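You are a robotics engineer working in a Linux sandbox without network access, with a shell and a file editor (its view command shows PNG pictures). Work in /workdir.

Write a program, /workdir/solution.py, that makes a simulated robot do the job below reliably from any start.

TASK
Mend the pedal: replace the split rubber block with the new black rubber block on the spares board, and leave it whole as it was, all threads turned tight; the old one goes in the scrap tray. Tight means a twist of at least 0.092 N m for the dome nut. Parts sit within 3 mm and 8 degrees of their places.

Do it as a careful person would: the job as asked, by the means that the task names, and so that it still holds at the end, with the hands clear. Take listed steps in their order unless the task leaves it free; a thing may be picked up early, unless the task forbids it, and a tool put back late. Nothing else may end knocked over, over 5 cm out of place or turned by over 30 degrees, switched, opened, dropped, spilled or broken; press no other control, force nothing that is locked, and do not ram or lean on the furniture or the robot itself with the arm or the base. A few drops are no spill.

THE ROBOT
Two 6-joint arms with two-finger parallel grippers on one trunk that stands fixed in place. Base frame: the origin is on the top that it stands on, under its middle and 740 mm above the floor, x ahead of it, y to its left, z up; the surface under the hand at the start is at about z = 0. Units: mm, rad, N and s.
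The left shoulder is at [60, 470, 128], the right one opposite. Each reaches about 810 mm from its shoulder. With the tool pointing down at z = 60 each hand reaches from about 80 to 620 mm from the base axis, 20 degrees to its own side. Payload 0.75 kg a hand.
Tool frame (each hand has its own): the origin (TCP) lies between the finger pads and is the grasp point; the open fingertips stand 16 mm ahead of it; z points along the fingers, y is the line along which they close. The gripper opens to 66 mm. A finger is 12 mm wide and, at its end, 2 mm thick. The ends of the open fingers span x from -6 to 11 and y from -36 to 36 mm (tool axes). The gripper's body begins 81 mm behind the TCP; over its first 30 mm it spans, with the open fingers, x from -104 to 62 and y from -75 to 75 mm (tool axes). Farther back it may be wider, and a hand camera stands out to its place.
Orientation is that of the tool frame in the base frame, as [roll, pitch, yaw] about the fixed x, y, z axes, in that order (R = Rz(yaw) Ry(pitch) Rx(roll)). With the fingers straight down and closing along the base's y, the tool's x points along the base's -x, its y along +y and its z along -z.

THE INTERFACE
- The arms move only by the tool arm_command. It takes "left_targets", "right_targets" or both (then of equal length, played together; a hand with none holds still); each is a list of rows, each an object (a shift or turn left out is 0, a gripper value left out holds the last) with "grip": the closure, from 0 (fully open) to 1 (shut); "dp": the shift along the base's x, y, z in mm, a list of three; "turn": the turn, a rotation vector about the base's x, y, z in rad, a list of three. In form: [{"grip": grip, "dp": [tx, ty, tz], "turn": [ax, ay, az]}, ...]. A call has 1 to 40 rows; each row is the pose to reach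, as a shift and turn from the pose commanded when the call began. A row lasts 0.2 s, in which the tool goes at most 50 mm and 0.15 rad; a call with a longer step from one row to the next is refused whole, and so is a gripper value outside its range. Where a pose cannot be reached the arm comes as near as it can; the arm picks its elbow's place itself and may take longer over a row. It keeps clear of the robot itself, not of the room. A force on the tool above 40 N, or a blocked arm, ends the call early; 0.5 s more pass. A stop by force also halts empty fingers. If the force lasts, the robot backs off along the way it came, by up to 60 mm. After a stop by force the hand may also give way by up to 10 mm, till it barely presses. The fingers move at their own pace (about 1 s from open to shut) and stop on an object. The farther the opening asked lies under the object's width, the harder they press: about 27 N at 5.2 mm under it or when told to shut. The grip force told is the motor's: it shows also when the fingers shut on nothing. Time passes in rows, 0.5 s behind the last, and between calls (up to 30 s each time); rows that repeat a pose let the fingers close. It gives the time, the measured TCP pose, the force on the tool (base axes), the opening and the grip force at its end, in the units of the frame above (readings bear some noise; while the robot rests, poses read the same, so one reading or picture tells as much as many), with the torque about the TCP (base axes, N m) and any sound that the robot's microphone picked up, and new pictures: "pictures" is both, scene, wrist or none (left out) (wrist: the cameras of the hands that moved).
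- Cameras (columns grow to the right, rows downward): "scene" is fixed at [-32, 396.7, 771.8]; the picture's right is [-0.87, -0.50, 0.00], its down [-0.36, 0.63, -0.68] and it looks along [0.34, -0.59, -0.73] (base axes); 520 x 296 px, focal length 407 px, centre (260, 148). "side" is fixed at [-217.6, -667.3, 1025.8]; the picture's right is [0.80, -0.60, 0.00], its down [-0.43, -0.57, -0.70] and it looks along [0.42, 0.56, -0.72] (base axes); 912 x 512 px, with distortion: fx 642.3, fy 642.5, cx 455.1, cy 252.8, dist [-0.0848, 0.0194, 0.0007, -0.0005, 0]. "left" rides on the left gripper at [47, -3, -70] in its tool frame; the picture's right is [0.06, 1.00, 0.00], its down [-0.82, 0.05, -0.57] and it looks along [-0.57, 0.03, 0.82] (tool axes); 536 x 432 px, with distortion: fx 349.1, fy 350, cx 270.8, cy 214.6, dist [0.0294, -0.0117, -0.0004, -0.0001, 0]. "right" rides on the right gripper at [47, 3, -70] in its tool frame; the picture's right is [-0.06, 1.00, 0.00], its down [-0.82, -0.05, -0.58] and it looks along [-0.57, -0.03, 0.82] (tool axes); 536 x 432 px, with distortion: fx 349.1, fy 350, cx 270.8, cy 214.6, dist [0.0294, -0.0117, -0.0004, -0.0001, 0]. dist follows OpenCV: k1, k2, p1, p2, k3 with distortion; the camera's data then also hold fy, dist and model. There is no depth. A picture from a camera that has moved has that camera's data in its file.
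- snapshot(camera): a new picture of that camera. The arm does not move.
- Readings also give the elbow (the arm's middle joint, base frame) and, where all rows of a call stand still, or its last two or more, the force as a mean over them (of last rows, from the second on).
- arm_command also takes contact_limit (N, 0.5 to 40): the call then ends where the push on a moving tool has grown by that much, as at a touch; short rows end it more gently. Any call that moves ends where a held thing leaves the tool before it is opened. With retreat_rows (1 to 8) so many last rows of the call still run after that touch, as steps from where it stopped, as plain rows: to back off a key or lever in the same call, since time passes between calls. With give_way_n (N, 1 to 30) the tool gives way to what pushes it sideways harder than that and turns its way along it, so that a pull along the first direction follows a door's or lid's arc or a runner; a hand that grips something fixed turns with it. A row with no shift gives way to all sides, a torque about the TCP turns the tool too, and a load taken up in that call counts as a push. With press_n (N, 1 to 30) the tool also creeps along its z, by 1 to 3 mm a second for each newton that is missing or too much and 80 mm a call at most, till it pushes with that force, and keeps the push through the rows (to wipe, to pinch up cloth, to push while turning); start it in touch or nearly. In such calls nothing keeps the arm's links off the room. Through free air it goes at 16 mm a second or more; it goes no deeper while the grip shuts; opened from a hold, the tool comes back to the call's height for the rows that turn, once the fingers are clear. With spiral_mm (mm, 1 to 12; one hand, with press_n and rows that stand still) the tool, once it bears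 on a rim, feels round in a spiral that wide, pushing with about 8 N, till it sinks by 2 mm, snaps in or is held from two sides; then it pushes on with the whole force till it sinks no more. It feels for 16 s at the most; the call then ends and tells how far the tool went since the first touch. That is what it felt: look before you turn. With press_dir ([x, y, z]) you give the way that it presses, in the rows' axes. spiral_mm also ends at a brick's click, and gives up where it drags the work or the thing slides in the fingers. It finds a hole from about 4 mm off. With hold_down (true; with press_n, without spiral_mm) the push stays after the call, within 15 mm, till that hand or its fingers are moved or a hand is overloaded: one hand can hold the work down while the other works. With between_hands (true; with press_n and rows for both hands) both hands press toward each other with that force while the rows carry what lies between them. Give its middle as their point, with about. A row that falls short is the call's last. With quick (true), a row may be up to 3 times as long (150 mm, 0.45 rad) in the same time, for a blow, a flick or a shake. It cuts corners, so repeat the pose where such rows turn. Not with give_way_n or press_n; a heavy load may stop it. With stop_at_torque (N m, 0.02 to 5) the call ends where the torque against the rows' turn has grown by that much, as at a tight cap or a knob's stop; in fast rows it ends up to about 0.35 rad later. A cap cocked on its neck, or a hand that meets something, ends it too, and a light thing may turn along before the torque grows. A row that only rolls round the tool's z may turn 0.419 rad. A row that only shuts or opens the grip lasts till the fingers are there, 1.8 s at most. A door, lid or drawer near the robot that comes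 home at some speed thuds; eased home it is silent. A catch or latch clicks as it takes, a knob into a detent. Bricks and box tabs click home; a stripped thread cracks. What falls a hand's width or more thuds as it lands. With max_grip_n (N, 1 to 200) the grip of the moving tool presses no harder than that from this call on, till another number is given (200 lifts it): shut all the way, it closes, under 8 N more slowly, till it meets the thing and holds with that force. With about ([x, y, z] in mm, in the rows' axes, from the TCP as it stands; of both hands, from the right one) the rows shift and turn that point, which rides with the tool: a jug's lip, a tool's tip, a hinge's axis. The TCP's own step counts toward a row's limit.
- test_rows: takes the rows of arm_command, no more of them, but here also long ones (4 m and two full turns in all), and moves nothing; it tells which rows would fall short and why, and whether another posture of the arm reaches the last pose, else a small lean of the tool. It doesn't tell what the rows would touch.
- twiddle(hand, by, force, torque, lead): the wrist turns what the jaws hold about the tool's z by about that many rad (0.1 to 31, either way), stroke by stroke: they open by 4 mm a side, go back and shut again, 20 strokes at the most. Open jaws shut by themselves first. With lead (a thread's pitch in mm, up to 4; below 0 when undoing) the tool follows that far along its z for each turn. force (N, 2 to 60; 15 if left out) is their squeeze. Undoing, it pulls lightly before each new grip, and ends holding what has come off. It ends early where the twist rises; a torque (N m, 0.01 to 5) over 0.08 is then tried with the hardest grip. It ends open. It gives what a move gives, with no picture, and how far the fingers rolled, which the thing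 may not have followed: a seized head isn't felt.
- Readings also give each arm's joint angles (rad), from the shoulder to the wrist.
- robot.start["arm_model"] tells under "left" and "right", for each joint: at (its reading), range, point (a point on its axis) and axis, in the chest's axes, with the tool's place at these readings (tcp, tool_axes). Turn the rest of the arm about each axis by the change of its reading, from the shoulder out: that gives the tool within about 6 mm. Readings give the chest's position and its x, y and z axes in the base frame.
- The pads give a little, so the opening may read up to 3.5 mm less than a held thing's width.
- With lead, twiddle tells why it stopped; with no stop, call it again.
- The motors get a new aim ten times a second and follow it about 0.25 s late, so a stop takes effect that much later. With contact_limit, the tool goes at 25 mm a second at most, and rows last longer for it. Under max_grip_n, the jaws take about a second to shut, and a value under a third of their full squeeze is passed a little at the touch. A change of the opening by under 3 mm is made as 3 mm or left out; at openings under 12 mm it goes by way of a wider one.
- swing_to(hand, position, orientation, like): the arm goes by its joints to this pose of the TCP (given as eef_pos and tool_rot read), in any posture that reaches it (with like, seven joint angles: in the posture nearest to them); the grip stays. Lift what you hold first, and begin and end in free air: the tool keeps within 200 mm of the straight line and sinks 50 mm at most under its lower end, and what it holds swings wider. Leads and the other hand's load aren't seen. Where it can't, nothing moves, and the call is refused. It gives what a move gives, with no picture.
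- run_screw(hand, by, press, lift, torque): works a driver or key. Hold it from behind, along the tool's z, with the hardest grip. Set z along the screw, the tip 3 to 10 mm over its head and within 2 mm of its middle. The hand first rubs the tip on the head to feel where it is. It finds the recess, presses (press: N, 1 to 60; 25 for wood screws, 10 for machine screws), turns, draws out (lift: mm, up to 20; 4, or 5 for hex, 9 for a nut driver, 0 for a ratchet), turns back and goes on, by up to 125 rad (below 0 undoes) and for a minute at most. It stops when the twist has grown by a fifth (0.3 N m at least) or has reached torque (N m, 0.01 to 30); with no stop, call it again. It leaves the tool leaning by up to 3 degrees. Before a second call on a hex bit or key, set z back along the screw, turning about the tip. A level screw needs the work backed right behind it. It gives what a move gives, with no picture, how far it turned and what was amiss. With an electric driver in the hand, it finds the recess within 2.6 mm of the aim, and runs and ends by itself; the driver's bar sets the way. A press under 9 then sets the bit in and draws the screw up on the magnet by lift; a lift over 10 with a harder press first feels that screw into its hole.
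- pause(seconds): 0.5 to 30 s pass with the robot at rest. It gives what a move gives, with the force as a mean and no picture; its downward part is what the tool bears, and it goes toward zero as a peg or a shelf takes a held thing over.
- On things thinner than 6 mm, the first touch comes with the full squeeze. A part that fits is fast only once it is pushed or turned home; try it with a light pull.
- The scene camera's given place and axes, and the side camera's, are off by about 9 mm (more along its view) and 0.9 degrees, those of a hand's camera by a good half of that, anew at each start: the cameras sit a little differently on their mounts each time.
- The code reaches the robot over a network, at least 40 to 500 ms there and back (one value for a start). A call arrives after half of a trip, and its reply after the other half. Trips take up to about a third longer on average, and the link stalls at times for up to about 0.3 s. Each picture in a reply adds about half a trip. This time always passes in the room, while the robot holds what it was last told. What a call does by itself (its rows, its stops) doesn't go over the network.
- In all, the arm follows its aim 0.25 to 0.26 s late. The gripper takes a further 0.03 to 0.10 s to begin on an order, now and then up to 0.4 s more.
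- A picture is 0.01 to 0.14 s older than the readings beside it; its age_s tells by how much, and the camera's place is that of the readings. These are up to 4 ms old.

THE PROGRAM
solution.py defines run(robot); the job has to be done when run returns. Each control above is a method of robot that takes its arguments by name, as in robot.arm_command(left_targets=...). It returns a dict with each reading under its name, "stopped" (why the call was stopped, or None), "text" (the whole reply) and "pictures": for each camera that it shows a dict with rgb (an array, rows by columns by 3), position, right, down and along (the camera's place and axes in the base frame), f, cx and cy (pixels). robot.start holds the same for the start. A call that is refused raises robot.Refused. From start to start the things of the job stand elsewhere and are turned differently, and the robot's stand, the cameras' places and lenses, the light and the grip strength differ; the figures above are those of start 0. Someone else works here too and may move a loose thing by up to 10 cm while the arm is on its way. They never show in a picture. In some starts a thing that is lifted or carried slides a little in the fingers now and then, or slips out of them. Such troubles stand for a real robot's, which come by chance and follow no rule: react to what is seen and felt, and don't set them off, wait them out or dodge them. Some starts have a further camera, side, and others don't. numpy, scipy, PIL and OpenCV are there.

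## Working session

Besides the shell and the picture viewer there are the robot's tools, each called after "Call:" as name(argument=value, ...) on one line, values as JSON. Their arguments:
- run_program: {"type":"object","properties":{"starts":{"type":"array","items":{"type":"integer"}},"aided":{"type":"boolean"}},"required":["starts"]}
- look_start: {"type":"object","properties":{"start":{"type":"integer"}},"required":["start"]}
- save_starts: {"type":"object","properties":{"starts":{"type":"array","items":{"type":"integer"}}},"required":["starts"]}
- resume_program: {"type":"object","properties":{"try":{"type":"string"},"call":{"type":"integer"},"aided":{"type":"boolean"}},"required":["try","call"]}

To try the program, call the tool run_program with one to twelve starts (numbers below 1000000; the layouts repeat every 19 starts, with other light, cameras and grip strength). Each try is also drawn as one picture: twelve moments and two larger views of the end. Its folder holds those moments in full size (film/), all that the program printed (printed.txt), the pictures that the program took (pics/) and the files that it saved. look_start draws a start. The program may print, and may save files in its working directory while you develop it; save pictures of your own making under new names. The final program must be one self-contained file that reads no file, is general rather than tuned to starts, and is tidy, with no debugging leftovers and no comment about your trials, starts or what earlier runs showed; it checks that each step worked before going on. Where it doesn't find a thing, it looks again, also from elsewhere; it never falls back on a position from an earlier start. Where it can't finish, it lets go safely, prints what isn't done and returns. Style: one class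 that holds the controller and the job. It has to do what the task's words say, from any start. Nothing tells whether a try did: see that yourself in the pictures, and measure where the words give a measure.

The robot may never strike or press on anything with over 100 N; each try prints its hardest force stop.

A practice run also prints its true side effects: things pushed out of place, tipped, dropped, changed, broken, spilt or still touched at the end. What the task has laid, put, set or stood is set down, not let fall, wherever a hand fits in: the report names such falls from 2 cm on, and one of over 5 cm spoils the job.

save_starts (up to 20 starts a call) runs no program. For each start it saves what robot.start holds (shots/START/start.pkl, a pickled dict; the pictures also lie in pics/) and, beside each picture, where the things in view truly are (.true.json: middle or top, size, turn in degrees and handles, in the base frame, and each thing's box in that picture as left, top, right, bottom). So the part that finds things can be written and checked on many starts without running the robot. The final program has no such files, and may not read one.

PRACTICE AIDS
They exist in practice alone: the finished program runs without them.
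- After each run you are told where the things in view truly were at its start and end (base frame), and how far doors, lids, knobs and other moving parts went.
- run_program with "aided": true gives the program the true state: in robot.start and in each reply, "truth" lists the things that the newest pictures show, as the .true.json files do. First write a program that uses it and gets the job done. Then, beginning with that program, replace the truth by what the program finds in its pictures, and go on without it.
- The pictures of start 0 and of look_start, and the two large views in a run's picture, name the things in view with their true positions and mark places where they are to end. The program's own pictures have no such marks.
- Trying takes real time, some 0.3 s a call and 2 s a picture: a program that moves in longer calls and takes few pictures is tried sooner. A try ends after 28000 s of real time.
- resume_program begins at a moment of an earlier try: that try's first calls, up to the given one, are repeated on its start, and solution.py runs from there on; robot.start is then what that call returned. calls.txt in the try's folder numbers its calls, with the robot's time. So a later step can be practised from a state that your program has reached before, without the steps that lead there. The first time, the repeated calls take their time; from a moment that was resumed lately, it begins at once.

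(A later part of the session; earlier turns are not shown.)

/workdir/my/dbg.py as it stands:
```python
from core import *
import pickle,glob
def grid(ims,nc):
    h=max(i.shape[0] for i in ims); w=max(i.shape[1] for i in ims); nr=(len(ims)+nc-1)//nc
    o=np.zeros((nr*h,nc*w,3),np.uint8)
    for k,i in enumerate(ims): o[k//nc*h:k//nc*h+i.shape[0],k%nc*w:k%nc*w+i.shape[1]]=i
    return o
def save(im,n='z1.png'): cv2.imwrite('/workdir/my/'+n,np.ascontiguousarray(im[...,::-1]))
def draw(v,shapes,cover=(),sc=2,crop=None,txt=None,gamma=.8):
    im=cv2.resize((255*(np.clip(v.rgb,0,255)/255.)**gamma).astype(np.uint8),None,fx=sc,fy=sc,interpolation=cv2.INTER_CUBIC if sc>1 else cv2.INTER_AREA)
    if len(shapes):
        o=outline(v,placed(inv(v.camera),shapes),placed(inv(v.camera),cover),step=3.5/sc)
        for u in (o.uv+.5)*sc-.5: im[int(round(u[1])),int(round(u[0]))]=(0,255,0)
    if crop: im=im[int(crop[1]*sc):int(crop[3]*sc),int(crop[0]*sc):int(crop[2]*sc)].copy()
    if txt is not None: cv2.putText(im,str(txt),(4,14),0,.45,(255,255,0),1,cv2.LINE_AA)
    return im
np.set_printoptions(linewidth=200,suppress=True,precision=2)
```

```bash
cd /workdir/runs/065_start7003; ls; ls pics | wc -l; head -c 1500 calls.txt; echo; grep -n -c . calls.txt; awk 'NR>420 && NR<560' calls.txt | cut -c1-160 | head -70; cat ../../my/harness.py
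```

```text
calls.txt
film
film.png
pics
printed.txt
solution.py
470
1 1.4 s swing_to
2 2.7 s swing_to
3 4.5 s arm_command
4 6.6 s arm_command
5 6.9 s snapshot
6 9.3 s arm_command
7 9.7 s snapshot
8 12.5 s arm_command
9 12.8 s snapshot
10 15.9 s arm_command
11 16.2 s snapshot
12 21.7 s arm_command
13 23.5 s arm_command
14 25.4 s arm_command
15 25.7 s snapshot
16 28.1 s arm_command
17 28.3 s snapshot
18 31.0 s arm_command
19 31.2 s snapshot
20 34.3 s arm_command
21 34.6 s snapshot
22 42.5 s arm_command
23 47.9 s arm_command
24 48.2 s snapshot
25 57.2 s arm_command
26 57.5 s snapshot
27 61.2 s arm_command
28 61.5 s snapshot
29 67.1 s arm_command
30 67.4 s snapshot
31 71.4 s arm_command
32 71.7 s snapshot
33 75.7 s arm_command
34 76.0 s snapshot
35 83.5 s arm_command
36 83.8 s snapshot
37 87.5 s arm_command
38 87.7 s snapshot
39 97.1 s arm_command
40 98.5 s arm_command
41 103.9 s arm_command
42 104.1 s snapshot
43 110.9 s arm_command
44 111.2 s snapshot
45 116.1 s arm_command
46 116.3 s snapshot
47 120.0 s arm_command
48 120.3 s snapshot
49 123.8 s arm_command
50 124.0 s snapshot
51 128.2 s arm_command
52 128.5 s snapshot
53 131.8 s arm_command
54 132.1 s snapshot
55 138.9 s arm_command
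56 139.2 s snapshot
57 147.0 s arm_command
58 154.8 s arm_command
59 155.0 s snapshot
60 165.0 s arm_command
61 169.8 s arm_command
62 170.1 s snapshot
63 174.2 s arm_command
64 175.3 s arm_command
65 176.2 s arm_command
66 176.4 s snapshot
67 177.8 s arm_command
68 178.0 s snapshot
69 179.7 s arm_command
70 180.6 s arm_command
71 181.6 s arm_command
72 182.6 s ar
1157
421 790.8 s snapshot
422 792.1 s arm_command
423 793.1 s arm_command
424 794.0 s arm_command
425 794.3 s snapshot
426 796.0 s arm_command
427 797.0 s arm_command
428 798.0 s arm_command
429 798.2 s snapshot
430 799.9 s arm_command
431 801.7 s arm_command
432 804.6 s arm_command
433 805.6 s arm_command
434 805.8 s snapshot
435 807.3 s arm_command
436 808.3 s arm_command
437 809.2 s arm_command
438 810.2 s arm_command
439 810.4 s snapshot
440 812.6 s arm_command
441 813.5 s arm_command
442 815.0 s arm_command
443 816.8 s arm_command
444 817.1 s snapshot
445 829.1 s arm_command
446 830.6 s arm_command
447 831.5 s arm_command
448 831.8 s snapshot
449 833.2 s arm_command
450 834.1 s arm_command
451 834.4 s snapshot
452 835.9 s arm_command
453 836.9 s arm_command
454 837.8 s arm_command
455 838.8 s arm_command
456 839.0 s snapshot
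457 840.7 s arm_command
458 842.4 s arm_command
459 845.3 s arm_command
460 846.3 s arm_command
461 846.6 s snapshot
462 848.1 s arm_command
463 849.2 s arm_command
464 850.1 s arm_command
465 851.1 s arm_command
466 851.4 s snapshot
467 853.3 s arm_command
468 854.8 s arm_command
469 856.5 s arm_command
470 856.8 s snapshot
471 869.0 s arm_command
472 870.4 s arm_command
473 871.4 s arm_command
474 871.6 s snapshot
475 873.0 s arm_command
476 873.4 s snapshot
477 875.2 s arm_command
478 876.1 s arm_command
479 877.2 s arm_command
480 878.1 s arm_command
481 878.4 s snapshot
482 880.0 s arm_command
483 881.8 s arm_command
484 884.3 s arm_command
485 884.5 s snapshot
486 886.0 s arm_command
487 887.0 s arm_command
488 888.0 s arm_command
489 889.0 s arm_command
490 889.2 s snapshot
import pickle,time,os,traceback,copy
from dbg import *
class Logged:
    """records calls"""
    def __init__(s,r): s.r=r; s.start=r.start; s.Refused=r.Refused; s.n=0; s.f=open('log.txt','w'); s.truth=None
    def __getattr__(s,name):
        def call(**k):
            s.n+=1
            try: o=getattr(s.r,name)(**k)
            except s.Refused as e:
                s.note(f'#{s.n} {name} REFUSED',e); raise
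            if name=='snapshot': s.truth=o.get('truth')
            h=k.get('hand') or ('left' if 'left_targets' in k else 'right' if 'right_targets' in k else None)
            if h and h+'_width' in o:
                keep=[l for l in o['text'].split('\n') if not l.startswith(('left_','right_','chest','t:','stops so far','left joints','right joints'))]
                ex={a:b for a,b in k.items() if not a.endswith('_targets') and name!='swing_to'}
                s.f.write(f"#{s.n} {name[:3]} {h[0]} r{len(k.get(h+'_targets',[]))} {ex or ''} t {o['t']} p {o[h+'_eef_pos']} F {o[h+'_wrist_force']} Tz {o[h+'_wrist_torque'][2]} w {o[h+'_width']} g {o[h+'_gripper_force']} q6 {o[h+'_joint angles'][6]} {'!! '+' / '.join(keep) if keep else ''}\n")
            else: s.f.write(f"#{s.n} {name} {k if name!='test_rows' else o['text']}\n")
            s.f.flush(); return o
        return call
    def note(s,*a): print(*a,file=s.f); s.f.flush()
from job import *
NAMES={'holder':'pedal holder','end plate':'pedal end plate','first dome nut':'dome nut','second dome nut':'dome nut','split block':'split rubber block','new block':'black rubber block','sound block':'black rubber block','scrap tray':'scrap tray'}
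MID={'holder':67,'end plate':5.2,'first dome nut':7.7,'second dome nut':7.7,'scrap tray':15}
class Dev(PedalJob):
    skip=0
    def note(s,*a): s.robot.note('   ',*a)
    def state(s):
        d={k:v for k,v in s.__dict__.items() if k not in('robot','views','pedal_fits','reading')}
        d['reading']={k:v for k,v in s.reading.items() if k!='pictures'}; d['calls']=s.robot.n
        fits=[a.finger_fits for a in s.arms]
        for a in s.arms: a.finger_fits=[]
        b=pickle.dumps(d)
        for a,f in zip(s.arms,fits): a.finger_fits=f
        return b
    def look(s,arm):
        v=super().look(arm)
        os.makedirs('st',exist_ok=True)
        pickle.dump((s.state(),arm.name,cv2.imencode('.webp',v.rgb,[cv2.IMWRITE_WEBP_QUALITY,101])[1],{k:x for k,x in v.__dict__.items() if k not in('rgb','arm')},s.robot.truth),open(f'st/v{s.robot.n}.pkl','wb'))
        if s.robot.truth and s.free is not None and len(s.pedal_fits)!=1 and getattr(s,'step',0)>0:
            for t in s.things:
                c=[u for u in s.robot.truth if u['name']==NAMES.get(t.name) and 'centre' in u]
                if t.on and c:
                    p=carry(s.where(t),Z*MID.get(t.name,0)); u=min(c,key=lambda u:norm(p-u['centre'])); e=np.array(u['centre'])-p
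                    key=(t.name,tuple(u['centre']))
                    if t.on=='arm' or (norm(e)>9 and (len(c)>1 or not u['name'].startswith(('dome','black'))) and key not in s.__dict__.setdefault('told',set())):
                        s.note('truth' if t.on=='arm' else 'OFF',t.name,t.on,u['centre'],'yaw',u['yaw'],'tilt',u.get('tilt'),'err',e.round(1)); s.__dict__.setdefault('told',set()).add(key)
        return v
    def attempt(s,step,*things):
        k=s.step=getattr(s,'count',0); 
        if k<s.skip: s.count=k+1; return True
        os.makedirs('st',exist_ok=True)
        open(f'st/s{k}.pkl','wb').write(s.state())
        if k==1: pickle.dump([{a:b for a,b in v.__dict__.items() if a!='arm'}|{'name':v.arm.name} for v in s.views],open('st/views.pkl','wb'))
        s.robot.note('STEP',k,step.__name__,[t.name for t in things],'after call',s.robot.n,'t',s.reading['t'])
        s.count=k+1
        if k>=getattr(s,'stop',99): raise SystemExit
        return super().attempt(step,*things)
def rundir(run): return sorted(glob.glob(f'/workdir/runs/{run}*'))[0]
def unstate(b,robot=None,cls=Dev):
    j=cls.__new__(cls); j.__dict__.update(pickle.loads(b)); j.views=[]; j.pedal_fits=[]; j.dice=np.random.default_rng(0)
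    for a in j.arms: a.adrift=getattr(a,'adrift',False)
    for t in j.things:
        if t.name.endswith('nut'): t.shape,t.hold,t.rests=NUT,NUT_HOLD,NUT_RESTS
        if t.name.endswith('plate'): t.shape,t.hold,t.rests=PLATE,PLATE_HOLD,PLATE_RESTS
        if t.name=='leaflet': t.shape=LEAFLET_WITH_MARGIN
        if t.name.endswith('block'): t.hold,t.rests,t.shape=BLOCK_HOLD,BLOCK_RESTS,SPLIT_BLOCK if t.shape[0].tone=='grey' else BLOCK
    if robot is not None: j.robot=Logged(robot); j.robot.n=j.calls; j.reading={**j.reading,**robot.start}
    else: j.robot=Record(note=print,n=j.calls)
    return j
def restore(run,k,robot=None,cls=Dev):
    d=rundir(run); j=unstate(open(f'{d}/st/s{k}.pkl','rb').read(),robot,cls)
    if os.path.exists(d+'/st/views.pkl'):
        j.views=[Record(arm=j.arms[v['name']=='right'],**v) for v in pickle.load(open(d+'/st/views.pkl','rb'))]
    j.skip=k; j.count=0; woods(j,d)
    return j
WOODS={}
def woods(j,d):
    if getattr(j.arms[0],'wood',None) is None:
        if d not in WOODS:
            fs=[pickle.load(open(f,'rb')) for f in sorted(glob.glob(d+'/st/v[0-9]*.pkl'),key=lambda f:int(f.split('/v')[-1][:-4]))[:8]]
            WOODS[d]=[wood_tint([tints(Record(rgb=cv2.imdecode(f[2],1))) for f in ([f for f in fs if f[1]==a.name] or fs)]) for a in j.arms]
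        for a,w in zip(j.arms,WOODS[d]): a.wood=w
def view(run,n):
    b,name,im,d,truth=pickle.load(open(f'{rundir(run)}/st/v{n}.pkl','rb')); j=unstate(b); woods(j,rundir(run))
    v=Record(rgb=cv2.imdecode(im,1),arm=j.arms[name=='right'],truth=truth,**d); return j,v
def go(j):
    try: j.run()
    except SystemExit: pass
    except Exception: j.note('CRASH',traceback.format_exc()); print(traceback.format_exc())
def restore_at(run,n,robot):
    b,name,im,d,truth=pickle.load(open(f'{rundir(run)}/st/v{n}.pkl','rb')); j=unstate(b,robot)
    d=rundir(run); j.views=[Record(arm=j.arms[v['name']=='right'],**v) for v in pickle.load(open(d+'/st/views.pkl','rb'))]
    j.skip=j.step; j.count=0
    return j,j.arms[name=='right']
class Fuzz(Dev):
    """lets chosen loads fall, to practise the recovery"""
    def take(s,arm,thing):
        super().take(arm,thing); s.origin=s.tool(arm)[:3,3].copy()
    def follow(s,arm,path,width=None,until=None,**o):
        key=arm.load and (arm.load.name,s.step)
        if key in s.drops and not o:
            for k,q in enumerate(path):
                if norm(forward(arm.shoulder,q)[:3,3]-s.origin)>s.drops[key]:
                    del s.drops[key]
                    super().follow(arm,path[:k+1]); s.note('DROP',key,s.where(arm.load)[:3,3])
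                    super().follow(arm,[s.joints(arm)],arm.load.hold.across+8); super().follow(arm,[s.joints(arm)],0)
                    raise RuntimeError('practice drop')
        return super().follow(arm,path,width,until,**o)
def resume(robot,cls=Dev):
    """finds the logged step that began at this moment"""
    t=robot.start['t']; best=[]
    for f in glob.glob('/workdir/runs/*/log.txt'):
        for l in open(f):
            if l.startswith('STEP'):
                tt=float(l.split()[-1])
                if abs(tt-t)<8:
                    run,k=f.split('/')[-2],int(l.split()[1])
                    if k and run[:3]>='031' and os.path.exists(f[:-7]+f'st/s{k}.pkl'):
                        r=pickle.load(open(f[:-7]+f'st/s{k}.pkl','rb'))['reading']
                        best.append((abs(tt-t)+sum(norm(np.subtract(r[a+'_eef_pos'],robot.start[a+'_eef_pos'])) for a in('left','right')),run,k))
    d,run,k=min(best); j=restore(run,k,robot,cls); j.note('resumed',run,k,d)
    if j.views: pickle.dump([{a:b for a,b in v.__dict__.items() if a!='arm'} for v in j.views],open((os.makedirs('st',exist_ok=True),'st/views.pkl')[1],'wb'))
    return j
def lay_upside_down(j):
    t=j.plate; j.step=8
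    arm,twin,grasp=j.best_grasp(t,j.rod_place(t)); j.pick(arm,t,grasp)
    keep=t.hold.sides; t.hold.sides=[flat(x=-27,z=9.5)@spun(X,PI),flat(x=27,z=9.5)@spun(Z,PI)@spun(X,PI)]
    try: j.hand_over(arm)
    finally: t.hold.sides=keep
    j.set_down(j.holder_of(t)); t.sure=False; t.pose=flat(*t.pose[:2,3],0,yaw_of(t.pose))
class Chance(Dev):
    """lets loads fall at random points of their way, to practise the recovery"""
    share=.5
    def travel(s,arm,goal,width=None):
        if not hasattr(s,'rng'): s.rng=np.random.default_rng(int(abs(s.reading['t']*10+s.pedal[0,3]*1000))); s.dropped={}
        if arm.load and s.dropped.get(s.step,0)<1 and s.rng.random()<s.share:
            path=s.route(arm,goal)
            if path and len(path)>5:
                k=s.rng.integers(1,max(2,int(len(path)*.8))); s.dropped[s.step]=1
                s.follow(arm,path[:k+1]); s.note('DROP',arm.load.name,s.where(arm.load)[:3,3],'row',k,'of',len(path),'pedal frame',(inv(s.pedal)@s.where(arm.load))[:3,3])
                s.follow(arm,[s.joints(arm)],arm.load.hold.across+8); s.follow(arm,[s.joints(arm)],0)
                raise RuntimeError('practice drop')
        return super().travel(arm,goal,width)
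```

```bash
cd /workdir; cat my/dev_stub.py; cat my/build.py; grep -n "self.note" my/job.py | head -60
```

```text
import sys; sys.path.insert(0,'/workdir/my')
from harness import *
def run(robot):
    go(Dev(Logged(robot)))
import re
core=open('/workdir/my/core.py').read(); job=open('/workdir/my/job.py').read()
job=job.replace('from core import *\n\n','').replace("    def note(self, *words):\n        pass\n\n","")
job=''.join(l for l in job.splitlines(True) if not l.lstrip().startswith('self.note('))
head='''"""Mends the pedal: swaps its split rubber block for the new one and does up both dome nuts.

The hands' cameras find everything. Shapes of the parts are fitted to the pictures' edges, and pictures of the
fingers and of the pedal from several sides tell the errors of each arm and camera. Each step checks its result;
after a mishap the hands lift clear, the things are looked for anew and the step is tried again.
"""
'''
open('/workdir/my/final.py','w').write(head+core+'\n\n'+job+'\n\ndef run(robot):\n    PedalJob(robot).run()\n')
253:            self.note('go', off * (1, 1, 1, 57, 57, 57), 'lag', ((arm.aim - self.motors(arm)[0]) * 1e3).round())
350:            self.note('cal', arm.name, found and (round(found.score, 2), gap(found.pose, self.pedal) * (1, 1, 1, 57, 57, 57)))
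355:        self.note('misfits', misfits, arm.offsets * 1e3)
435:        self.note('pedal', round(found.score, 2), int(found.length), gap(found.pose @ flat(z=125), self.pedal @ flat(z=125)) * (1, 1, 1, 57, 57, 57))
455:        self.note('paler', np.array(paler))
491:        self.note('fit', thing.name, round(found.score, 2), int(found.length), round(fill, 2), gap(found.pose, level) * (1, 1, 1, 57, 57, 57), pose[2, 2].round(1))
566:            self.note('match', round(m.overlap, 2), round(m.share, 2), poses[-1][:3, 3], m.pose[2, 2].round(1))
654:            self.note('other', round(found.score, 2), round(other.score, 2))
656:        self.note('load', round(found.score, 2), int(found.length), untwist(inv(there) @ found.pose) * (1, 1, 1, 57, 57, 57))
807:        self.note('drag', arm.name, shift, rotvec((tool @ spun(Y, PI))[:3, :3]))
840:            self.note('hover', off * (1, 1, 1, 57, 57, 57))
849:        self.note('lower', off * (1, 1, 1, 57, 57, 57), self.reading[arm.name + '_wrist_force'])
861:                self.note('felt', gap(self.where(arm.load), target) * (1, 1, 1, 57, 57, 57))
914:            self.note('pass', round(found.score, 2), int(found.length), untwist(inv(pose) @ found.pose) * (1, 1, 1, 57, 57, 57))
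939:                self.note('grasp', thing.name, arm.name, rotvec((grasp @ spun(Y, PI))[:3, :3]), grasp[:3, 3])
947:            self.note('relay')
1076:        self.note('pull', gap(self.tool(arm), before), self.reading[arm.name + '_wrist_force'], self.width(arm))
1092:            self.note('undo', nut.pose[2, 3], self.reading[arm.name + '_wrist_force'], self.width(arm))
1105:        self.note('twist', twists, self.width(arm))
1124:                self.note('do up', nut.pose[2, 3], snug, self.reading[arm.name + '_wrist_torque'][2], self.width(arm))
1204:                self.note('TROUBLE', trouble)
```

```bash
cd /workdir/runs/065_start7003; ls pics | grep png | tr '\n' ' '; cat > /workdir/my/m7003.py <<'E'
import cv2,glob,numpy as np,sys
fs=sorted(glob.glob('/workdir/runs/065_start7003/pics/*.png'),key=lambda f:int(f.split('/')[-1].split('_')[0]))
a,b,s=map(int,sys.argv[1:4])
fs=fs[a:b:s]
ims=[]
for f in fs:
    im=cv2.resize(cv2.imread(f),(268,216)); cv2.putText(im,f.split('/')[-1],(3,14),0,.45,(0,255,255),1); ims.append(im)
while len(ims)%6: ims.append(ims[0]*0)
cv2.imwrite('/workdir/my/z1.png',np.vstack([np.hstack(ims[i:i+6]) for i in range(0,len(ims),6)]))
E
python /workdir/my/m7003.py 62 122 2
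```

```text
000_left.png 000_right.png 000_scene.png 000_side.png 006_left.png 008_left.png 011_left.png 013_left.png 018_right.png 021_right.png 023_right.png 026_right.png 031_left.png 034_left.png 036_left.png 039_left.png 041_left.png 044_left.png 047_left.png 049_left.png 055_right.png 058_right.png 060_right.png 063_right.png 065_right.png 068_right.png 070_right.png 073_right.png 078_right.png 082_left.png 087_left.png 089_left.png 1002_left.png 1004_left.png 1006_left.png 1009_left.png 1011_left.png 1015_left.png 1020_left.png 1025_left.png 1030_left.png 1034_left.png 1038_left.png 1041_left.png 1103_left.png 1105_left.png 1108_left.png 1110_left.png 1115_left.png 1121_left.png 1126_left.png 1130_left.png 1133_left.png 1135_left.png 166_left.png 168_left.png 175_left.png 179_left.png 182_left.png 229_left.png 234_left.png 239_left.png 243_left.png 245_left.png 250_left.png 255_left.png 258_left.png 264_left.png 269_right.png 272_right.png 278_right.png 286_right.png 289_right.png 295_right.png 300_left.png 303_left.png 308_left.png 314_left.png 318_left.png 324_left.png 329_left.png 331_left.png 337_left.png 341_left.png 346_left.png 350_left.png 355_left.png 357_left.png 362_left.png 368_left.png 373_left.png 379_left.png 383_left.png 386_left.png 391_left.png 396_left.png 401_left.png 407_left.png 411_left.png 413_left.png 418_left.png 422_left.png 425_left.png 432_left.png 440_left.png 442_left.png 446_left.png 448_left.png 454_left.png 458_left.png 461_left.png 466_left.png 469_left.png 473_left.png 477_left.png 482_left.png 488_left.png 493_left.png 497_left.png 500_left.png 505_left.png 510_left.png 515_left.png 520_left.png 524_left.png 526_left.png 531_left.png 535_left.png 540_left.png 546_left.png 550_left.png 552_left.png 554_left.png 558_left.png 563_left.png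 567_left.png 575_left.png 577_left.png 582_left.png 585_left.png 589_left.png 594_left.png 599_left.png 603_left.png 607_left.png 609_left.png 614_left.png 619_left.png 625_left.png 631_left.png 634_left.png 636_left.png 641_left.png 646_left.png 648_left.png 653_left.png 658_left.png 661_left.png 665_left.png 672_left.png 677_left.png 682_left.png 690_left.png 692_left.png 696_left.png 699_left.png 704_left.png 709_left.png 715_left.png 719_left.png 723_left.png 725_left.png 727_left.png 732_left.png 737_left.png 743_left.png 747_left.png 749_left.png 755_left.png 760_left.png 765_left.png 769_left.png 773_left.png 776_left.png 781_left.png 786_left.png 788_left.png 793_left.png 799_left.png 802_left.png 807_left.png 811_left.png 816_left.png 820_left.png 828_left.png 830_left.png 834_left.png 836_left.png 839_left.png 846_left.png 851_left.png 855_left.png 861_right.png 864_right.png 869_right.png 873_right.png 878_right.png 882_right.png 888_left.png 890_left.png 892_left.png 897_left.png 904_left.png 911_left.png 914_left.png 916_left.png 921_left.png 927_left.png 929_left.png 935_left.png 939_left.png 942_left.png 947_left.png 953_left.png 956_left.png 961_left.png 967_left.png 969_left.png 971_left.png 974_left.png 976_left.png 981_left.png 987_left.png 992_left.png 997_left.png 
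```

View /workdir/my/z1.png

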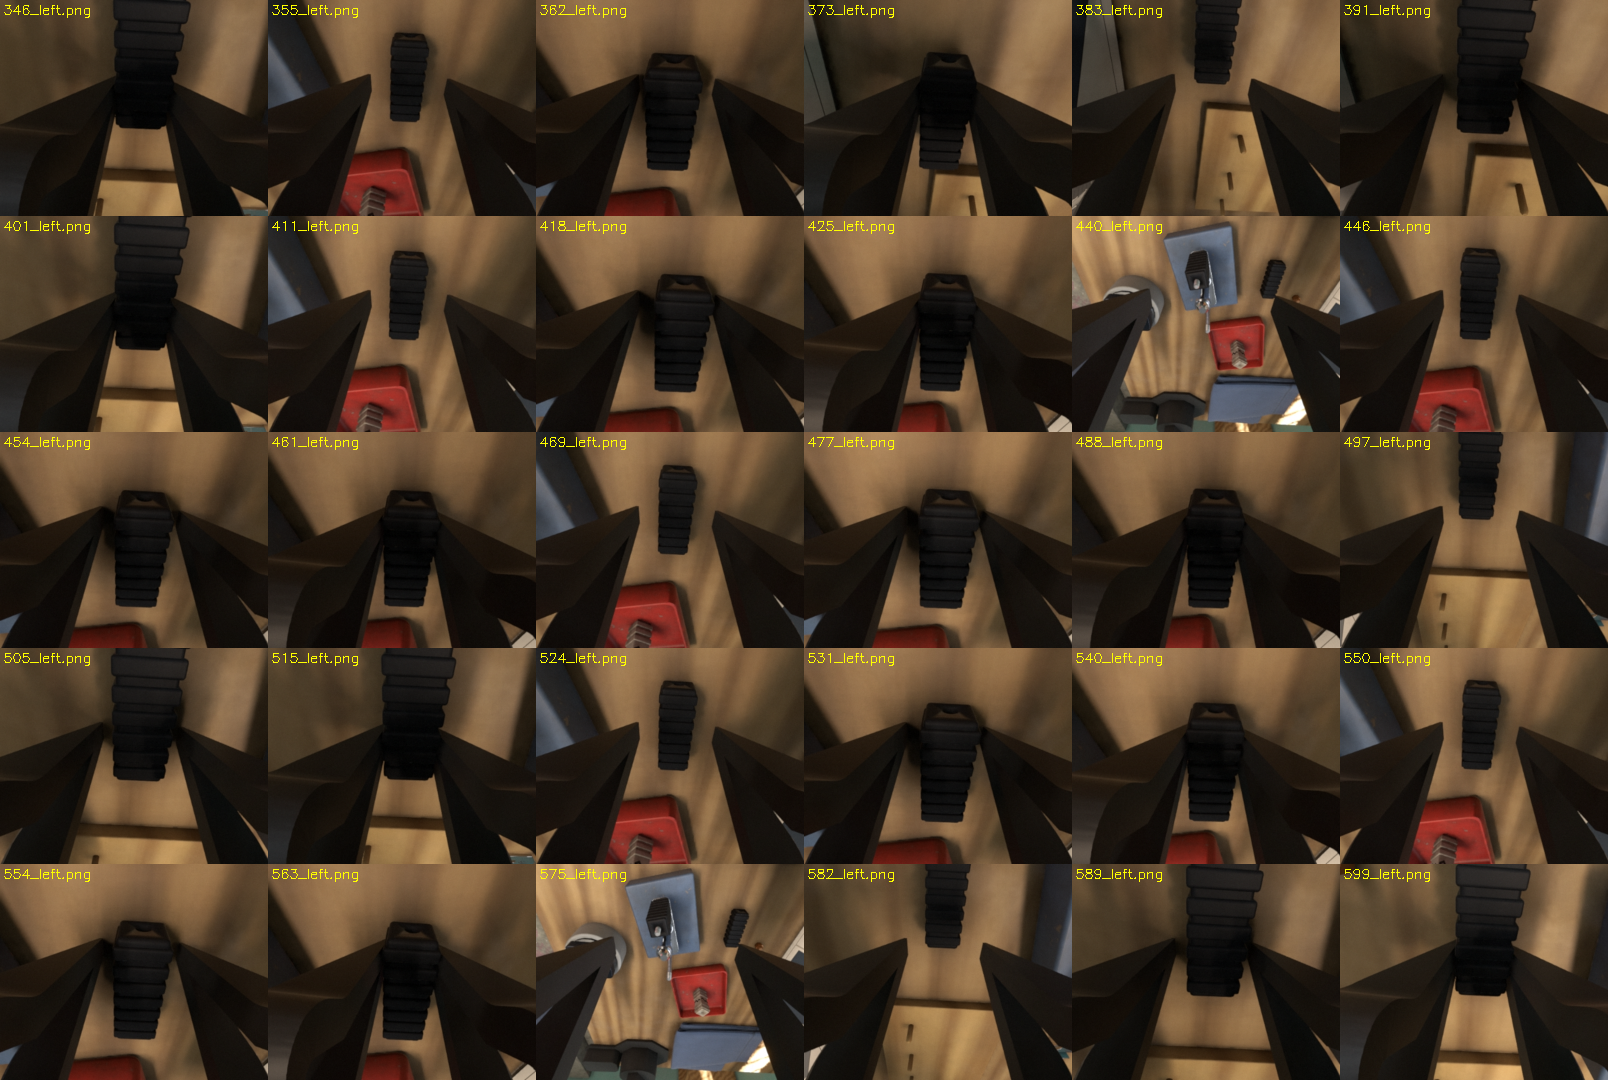

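```bash
cd /workdir/runs; for d in */; do s=${d##*start}; s=${s%/}; if [ $((s%19)) -eq 11 ]; then echo "$d $(tail -1 $d/calls.txt) $(ls $d | tr '\n' ' ') $(grep -c Trouble $d/printed.txt)"; fi; done; echo; for d in 0[4-6]*/; do s=${d##*start}; s=${s%/}; n=$(tail -1 $d/calls.txt | cut -d' ' -f1); if [ "$n" -gt 640 ]; then echo "$d L$((s%19)) $(tail -1 $d/calls.txt) $(grep -c Trouble $d/printed.txt)"; fi; done; echo; grep -l "no way to take" */printed.txt */log.txt 2>/dev/null; grep -c relay 0[4-6]*/log.txt | grep -v ':0'
```

```text
006_start11/ 24 37.3 s arm_command calls.txt film film.png log.txt pics printed.txt solution.py state.pkl  0
023_start11/ 370 733.8 s arm_command calls.txt film film.png log.txt pics printed.txt solution.py st  7
028_start30/ 561 1173.7 s arm_command calls.txt film film.png log.txt pics printed.txt solution.py st  0
033_start106/ 550 1073.8 s arm_command calls.txt film film.png pics printed.txt solution.py  0
039_start201/ 552 918.2 s arm_command calls.txt film film.png log.txt pics printed.txt solution.py st  0
043_start201/ 266 513.9 s snapshot calls.txt film film.png log.txt pics printed.txt solution.py  1
044_start201/ 268 503.5 s snapshot calls.txt film film.png log.txt pics printed.txt solution.py  1
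045_start201/ 225 437.5 s snapshot calls.txt film film.png log.txt pics printed.txt solution.py  0
046_start201/ 247 479.5 s arm_command calls.txt film film.png log.txt pics printed.txt solution.py  0
049_start315/ 570 947.0 s arm_command calls.txt film film.png pics printed.txt solution.py  0
050_start4001/ 587 1157.2 s arm_command calls.txt film film.png pics printed.txt solution.py  2
054_start201/ 556 933.5 s arm_command calls.txt film film.png log.txt pics printed.txt solution.py st  0
065_start7003/ 1157 2036.5 s arm_command calls.txt film film.png pics printed.txt solution.py  4

040_start200/ L10 670 1368.3 s arm_command 5
040_start203/ L13 670 1160.1 s arm_command 5
040_start211/ L2 710 1306.6 s arm_command 4
042_start200/ L10 706 1468.2 s arm_command 0
061_start5015/ L18 647 1258.5 s arm_command 0
063_start5016/ L0 658 1387.8 s arm_command 7
065_start7003/ L11 1157 2036.5 s arm_command 4

023_start2/printed.txt
025_start2/printed.txt
030_start2/printed.txt
032_start26/printed.txt
035_start12/printed.txt
037_start17/printed.txt
039_start200/printed.txt
065_start7003/printed.txt
023_start2/log.txt
025_start2/log.txt
030_start2/log.txt
032_start26/log.txt
035_start12/log.txt
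037_start17/log.txt
039_start200/log.txt
040_start200/log.txt:3
040_start203/log.txt:1
040_start206/log.txt:6
040_start211/log.txt:1
041_start210/log.txt:1
042_start200/log.txt:2
054_start201/log.txt:1
061_start5015/log.txt:1
061_start5016/log.txt:1
```

```bash
cd /workdir/runs; cat 050_start4001/printed.txt; grep -n "STEP\|relay\|grasp\|TROUBLE\|drag" 054_start201/log.txt; grep -n "STEP 7" -A60 054_start201/log.txt | cut -c1-200 | head -90; cat ../my/dbg.py
```

```text
Trouble: the left arm was stopped: stopped in row 31 (left hand): the held thing left the tool; the commanded pose is now the measured one.
Trouble: the left arm was stopped: stopped in row 16 (left hand): the held thing left the tool; the commanded pose is now the measured one.
The second dome nut is tight at about 0.17 N m.
The first dome nut is tight at about 0.17 N m.
The pedal is mended.
1:STEP 0 get_ready [] after call 0 t 0.0
78:STEP 1 find ['scrap tray'] after call 57 t 136.7
83:STEP 2 find ['new block'] after call 59 t 144.0
91:STEP 3 take_off ['first dome nut'] after call 62 t 158.2
235:STEP 4 take_off ['second dome nut'] after call 143 t 288.9
346:STEP 5 take_off ['end plate'] after call 200 t 399.5
347:    grasp end plate left [ 0. -0.  0.] [ 0.   0.  19.2]
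390:STEP 6 scrap ['split block'] after call 223 t 429.2
391:    grasp split block right [ 0. -0.  0.] [ 0.   0.  24.2]
443:STEP 7 put_on ['new block'] after call 250 t 471.3
444:    grasp new block left [ 0.   -1.05  0.  ] [-3.64 -0.   24.12]
467:    relay
493:    grasp new block left [ 0. -0.  0.] [ 0.   0.  24.2]
574:STEP 8 put_on ['end plate'] after call 317 t 565.2
575:    grasp end plate left [ 0. -0.  0.] [ 0.   0.  19.2]
639:STEP 9 fasten ['second dome nut'] after call 348 t 603.1
640:    grasp second dome nut left [ 0. -0.  0.] [ 0.   0.  19.2]
792:STEP 10 fasten ['first dome nut'] after call 444 t 770.6
793:    grasp first dome nut left [ 0. -0.  0.] [ 0.   0.  19.2]
967:STEP 11 clear_off [] after call 555 t 927.1
443:STEP 7 put_on ['new block'] after call 250 t 471.3
444-    grasp new block left [ 0.   -1.05  0.  ] [-3.64 -0.   24.12]
445-#251 arm r r24  t 481.1 p [284.5, -395.9, 305.3] F [0.6, 1.3, 1.2] Tz -0.03 w 40.3 g 0.0 q6 -0.028 
446-#252 arm l r28  t 487.3 p [232.5, 169.8, 50.6] F [0.2, 0.1, 2.2] Tz -0.02 w 40.9 g 0.1 q6 1.712 
447-#253 arm l r1  t 488.1 p [231.3, 167.0, 51.8] F [-0.6, 1.1, -1.0] Tz 0.01 w 40.9 g 0.1 q6 1.719 
448-    go [ 0.78  0.5   0.97 -0.07 -0.31 -0.2 ] lag [ -5. -15. -11.  -2.   2.  -3.]
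449-#254 snapshot {'camera': 'left'}
450-    fit new block 0.67 87 0.97 [0.21 0.56 1.33 0.06 0.02 0.2 ] 0.0
451-#255 arm l r2  t 489.4 p [229.3, 155.3, 33.7] F [-0.9, 2.0, 1.3] Tz -0.07 w 40.9 g 0.0 q6 1.674 
452-    go [ 0.07  0.15 -0.98  0.14  0.22  0.04] lag [ -4.   3. -13.  -4.  -3.   2.]
453-#256 snapshot {'camera': 'left'}
454-    fit new block 0.62 104 0.96 [ 0.06 -0.56  1.05  0.02  0.   -0.14] 0.0
455-#257 arm l r4  t 491.1 p [227.3, 143.1, 12.5] F [-1.0, 2.1, 1.9] Tz -0.06 w 40.9 g 0.1 q6 1.606 
456-    go [-0.68 -1.01  0.2   0.13  0.17  0.16] lag [ -7.   3. -15.   4.   0. -12.]
457-#258 arm l r1  t 491.8 p [227.1, 141.7, 12.0] F [-1.7, 2.5, 1.3] Tz 0.08 w 40.9 g 0.0 q6 1.634 
458-    go [-0.33  0.63  0.58 -0.34 -0.14 -0.1 ] lag [ -6.  -0. -12.  -1.  -0.  -6.]
459-#259 arm l r1  t 492.6 p [226.0, 141.7, 13.4] F [1.5, -2.1, -1.0] Tz -0.09 w 40.9 g 0.1 q6 1.614 
460-    go [ 0.67  0.44 -0.77  0.16  0.15 -0.02] lag [ -1. -29.  -0.  -4.  -0.  -1.]
461-#260 arm l r1  t 493.4 p [225.7, 143.1, 13.1] F [-2.3, 1.8, -0.2] Tz 0.07 w 40.9 g 0.0 q6 1.62 
462-    go [ 1.   -0.87 -0.42 -0.07  0.04  0.13] lag [  3.   1. -10.  -2.   6.   0.]
463-#261 snapshot {'camera': 'left'}
464-    fit new block 0.44 135 0.94 [-0.24  0.46 -0.1  -0.   -0.    0.16] 0.0
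465-#262 arm l r1  t 494.9 p [225.9, 142.9, 13.3] F [-0.5, 1.1, 0.2] Tz -0.02 w 22.2 g 33.5 q6 1.613 
466-#263 arm l r5  t 496.5 p [226.9, 143.1, 36.2] F [-0.5, -0.8, -3.2] Tz 0.08 w 22.2 g 32.8 q6 1.731 
467-    relay
468-#264 arm l r31  t 506.6 p [337.9, 127.5, 84.4] F [0.0, -0.8, 1.2] Tz 0.04 w 22.2 g 33.3 q6 2.286 
469-#265 arm l r1  t 507.4 p [335.6, 127.4, 84.4] F [-0.4, 2.3, -1.0] Tz -0.09 w 22.2 g 32.9 q6 2.285 
470-    go [ 1.3   0.02  2.06 -0.13 -0.15  0.09] lag [ -4. -16. -17.   1.  12.   4.]
471-#266 arm l r1  t 508.2 p [335.9, 127.0, 86.1] F [-0.1, 0.8, -2.3] Tz -0.06 w 22.2 g 32.6 q6 2.283 
472-    go [ 0.93  0.44  0.36 -0.06 -0.06 -0.16] lag [  2. -38. -13.   7.   8.   5.]
473-#267 snapshot {'camera': 'left'}
474-    load 0.54 132 [ 0.02  0.04  0.17  0.09 -0.73 -0.49]
475-    hover [-0.93 -0.36 16.41  0.24 -0.79  0.33]
476-#268 arm l r3  t 509.6 p [337.4, 126.7, 71.0] F [0.2, -1.1, 0.6] Tz 0.02 w 22.2 g 32.8 q6 2.297 
477-    go [-0.28  0.76 -1.29  0.15 -0.03 -0.18] lag [ 2. -8.  7.  6. -6. -6.]
478-#269 arm l r1  t 510.4 p [337.4, 127.7, 67.9] F [-0.1, -1.3, 1.0] Tz 0.07 w 22.2 g 33.3 q6 2.297 
479-    go [-0.18 -0.24  1.86 -0.08 -0.29  0.18] lag [  0. -11.   2.  11.   2.  -8.]
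480-#270 arm l r1  t 511.3 p [337.4, 128.3, 68.8] F [0.3, 0.5, -1.5] Tz -0.05 w 22.2 g 32.3 q6 2.3 
481-    go [-0.22 -0.91  0.98 -0.19  0.02 -0.04] lag [ -2. -23.  -9.  10.  10.  -8.]
482-#271 arm l r1  t 512.1 p [337.8, 126.6, 71.5] F [0.0, 0.7, -1.2] Tz -0.04 w 22.2 g 33.3 q6 2.304 
483-    go [-0.69  0.82 -1.73  0.07  0.48 -0.17] lag [ -2. -36.  -6.   5.   4.  -0.]
484-#272 snapshot {'camera': 'left'}
485-    load 0.53 132 [ 0.06  0.04  0.07  0.03  0.3  -0.1 ]
486-    hover [ 0.7  -0.74  1.69 -0.35 -0.35  0.2 ]
487-#273 arm l r5  t 513.9 p [337.3, 127.0, 65.9] F [-1.2, 0.7, 6.0] Tz 0.05 w 22.2 g 32.9 q6 2.309 
488-    lower [ 0.07 -0.56  4.07 -0.48 -0.03 -0.27] [-1.2, 0.7, 6.0]
489-#274 arm l r1  t 514.7 p [337.0, 127.1, 63.2] F [0.2, 1.5, -0.4] Tz 0.0 w 40.3 g 0.0 q6 2.309 
490-#275 arm l r5  t 516.3 p [315.2, 106.2, 81.3] F [-0.8, 4.0, 0.5] Tz -0.05 w 40.3 g 0.0 q6 2.274 
491-#276 snapshot {'camera': 'left'}
492-    fit new block 0.73 97 0.94 [ 0.05 -0.06 -0.57 -0.03 -0.16 -0.79] 1.0
493-    grasp new block left [ 0. -0.  0.] [ 0.   0.  24.2]
494-#277 arm l r40  t 525.3 p [336.2, 135.7, 151.5] F [2.2, -3.0, 0.2] Tz -0.02 w 40.3 g 0.1 q6 -1.23 
495-#278 arm l r6  t 527.1 p [336.3, 135.8, 105.9] F [0.3, -0.7, 1.2] Tz -0.01 w 40.3 g 0.2 q6 -1.426 
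496-#279 arm l r1  t 527.9 p [335.1, 135.6, 102.0] F [-0.2, 1.1, 0.6] Tz 0.03 w 40.3 g 0.1 q6 -1.431 
497-    go [ 1.09 -0.19  1.68 -0.2  -0.18  0.01] lag [ 5. -4.  0. -8. -9. 10.]
498-#280 arm l r1  t 528.6 p [336.5, 135.1, 102.2] F [-1.3, 2.1, -0.5] Tz 0.03 w 40.3 g 0.0 q6 -1.436 
499-    go [-0.37  0.31  1.38  0.11 -0.07  0.07] lag [  5. -21.  -9.  -5.  -4.   7.]
500-#281 snapshot {'camera': 'left'}
501-    fit new block 0.89 81 0.96 [-0.87 -1.8   0.73  0.15  0.06  0.43] 1.0
502-#282 arm l r2  t 529.9 p [337.5, 133.0, 81.0] F [0.7, -0.2, 1.6] Tz 0.03 w 40.3 g 0.0 q6 -1.419 
503-    go [-2.23  0.35 -1.61 -0.1   0.15 -0.06] lag [ -4. -10.   8.  -2. -10.   0.]
from core import *
import pickle,glob
def grid(ims,nc):
    h=max(i.shape[0] for i in ims); w=max(i.shape[1] for i in ims); nr=(len(ims)+nc-1)//nc
    o=np.zeros((nr*h,nc*w,3),np.uint8)
    for k,i in enumerate(ims): o[k//nc*h:k//nc*h+i.shape[0],k%nc*w:k%nc*w+i.shape[1]]=i
    return o
def save(im,n='z1.png'): cv2.imwrite('/workdir/my/'+n,np.ascontiguousarray(im[...,::-1]))
def draw(v,shapes,cover=(),sc=2,crop=None,txt=None,gamma=.8):
    im=cv2.resize((255*(np.clip(v.rgb,0,255)/255.)**gamma).astype(np.uint8),None,fx=sc,fy=sc,interpolation=cv2.INTER_CUBIC if sc>1 else cv2.INTER_AREA)
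    if len(shapes):
        o=outline(v,placed(inv(v.camera),shapes),placed(inv(v.camera),cover),step=3.5/sc)
        for u in (o.uv+.5)*sc-.5: im[int(round(u[1])),int(round(u[0]))]=(0,255,0)
    if crop: im=im[int(crop[1]*sc):int(crop[3]*sc),int(crop[0]*sc):int(crop[2]*sc)].copy()
    if txt is not None: cv2.putText(im,str(txt),(4,14),0,.45,(255,255,0),1,cv2.LINE_AA)
    return im
np.set_printoptions(linewidth=200,suppress=True,precision=2)
```

```bash
python /workdir/my/m7003.py 56 116 2; python - <<'E'
import cv2,glob,numpy as np
fs=sorted(glob.glob('/workdir/runs/065_start7003/pics/*.png'),key=lambda f:int(f.split('/')[-1].split('_')[0]))
ns=[300,303,308,314,318,324,329,331,337,341,346,350,355,357,362,368,373,379,828,830,834,836,839,846,851,855,861,864,869,873,878,882,888,890,892,897]
ims=[]
for n in ns:
    f=glob.glob(f'/workdir/runs/065_start7003/pics/{n}_*.png')[0]
    im=cv2.resize(cv2.imread(f),(268,216)); cv2.putText(im,f.split('/')[-1],(3,14),0,.45,(0,255,255),1); ims.append(im)
cv2.imwrite('/workdir/my/z1.png',np.vstack([np.hstack(ims[i:i+6]) for i in range(0,len(ims),6)]))
E
```

```text
(no output)
```

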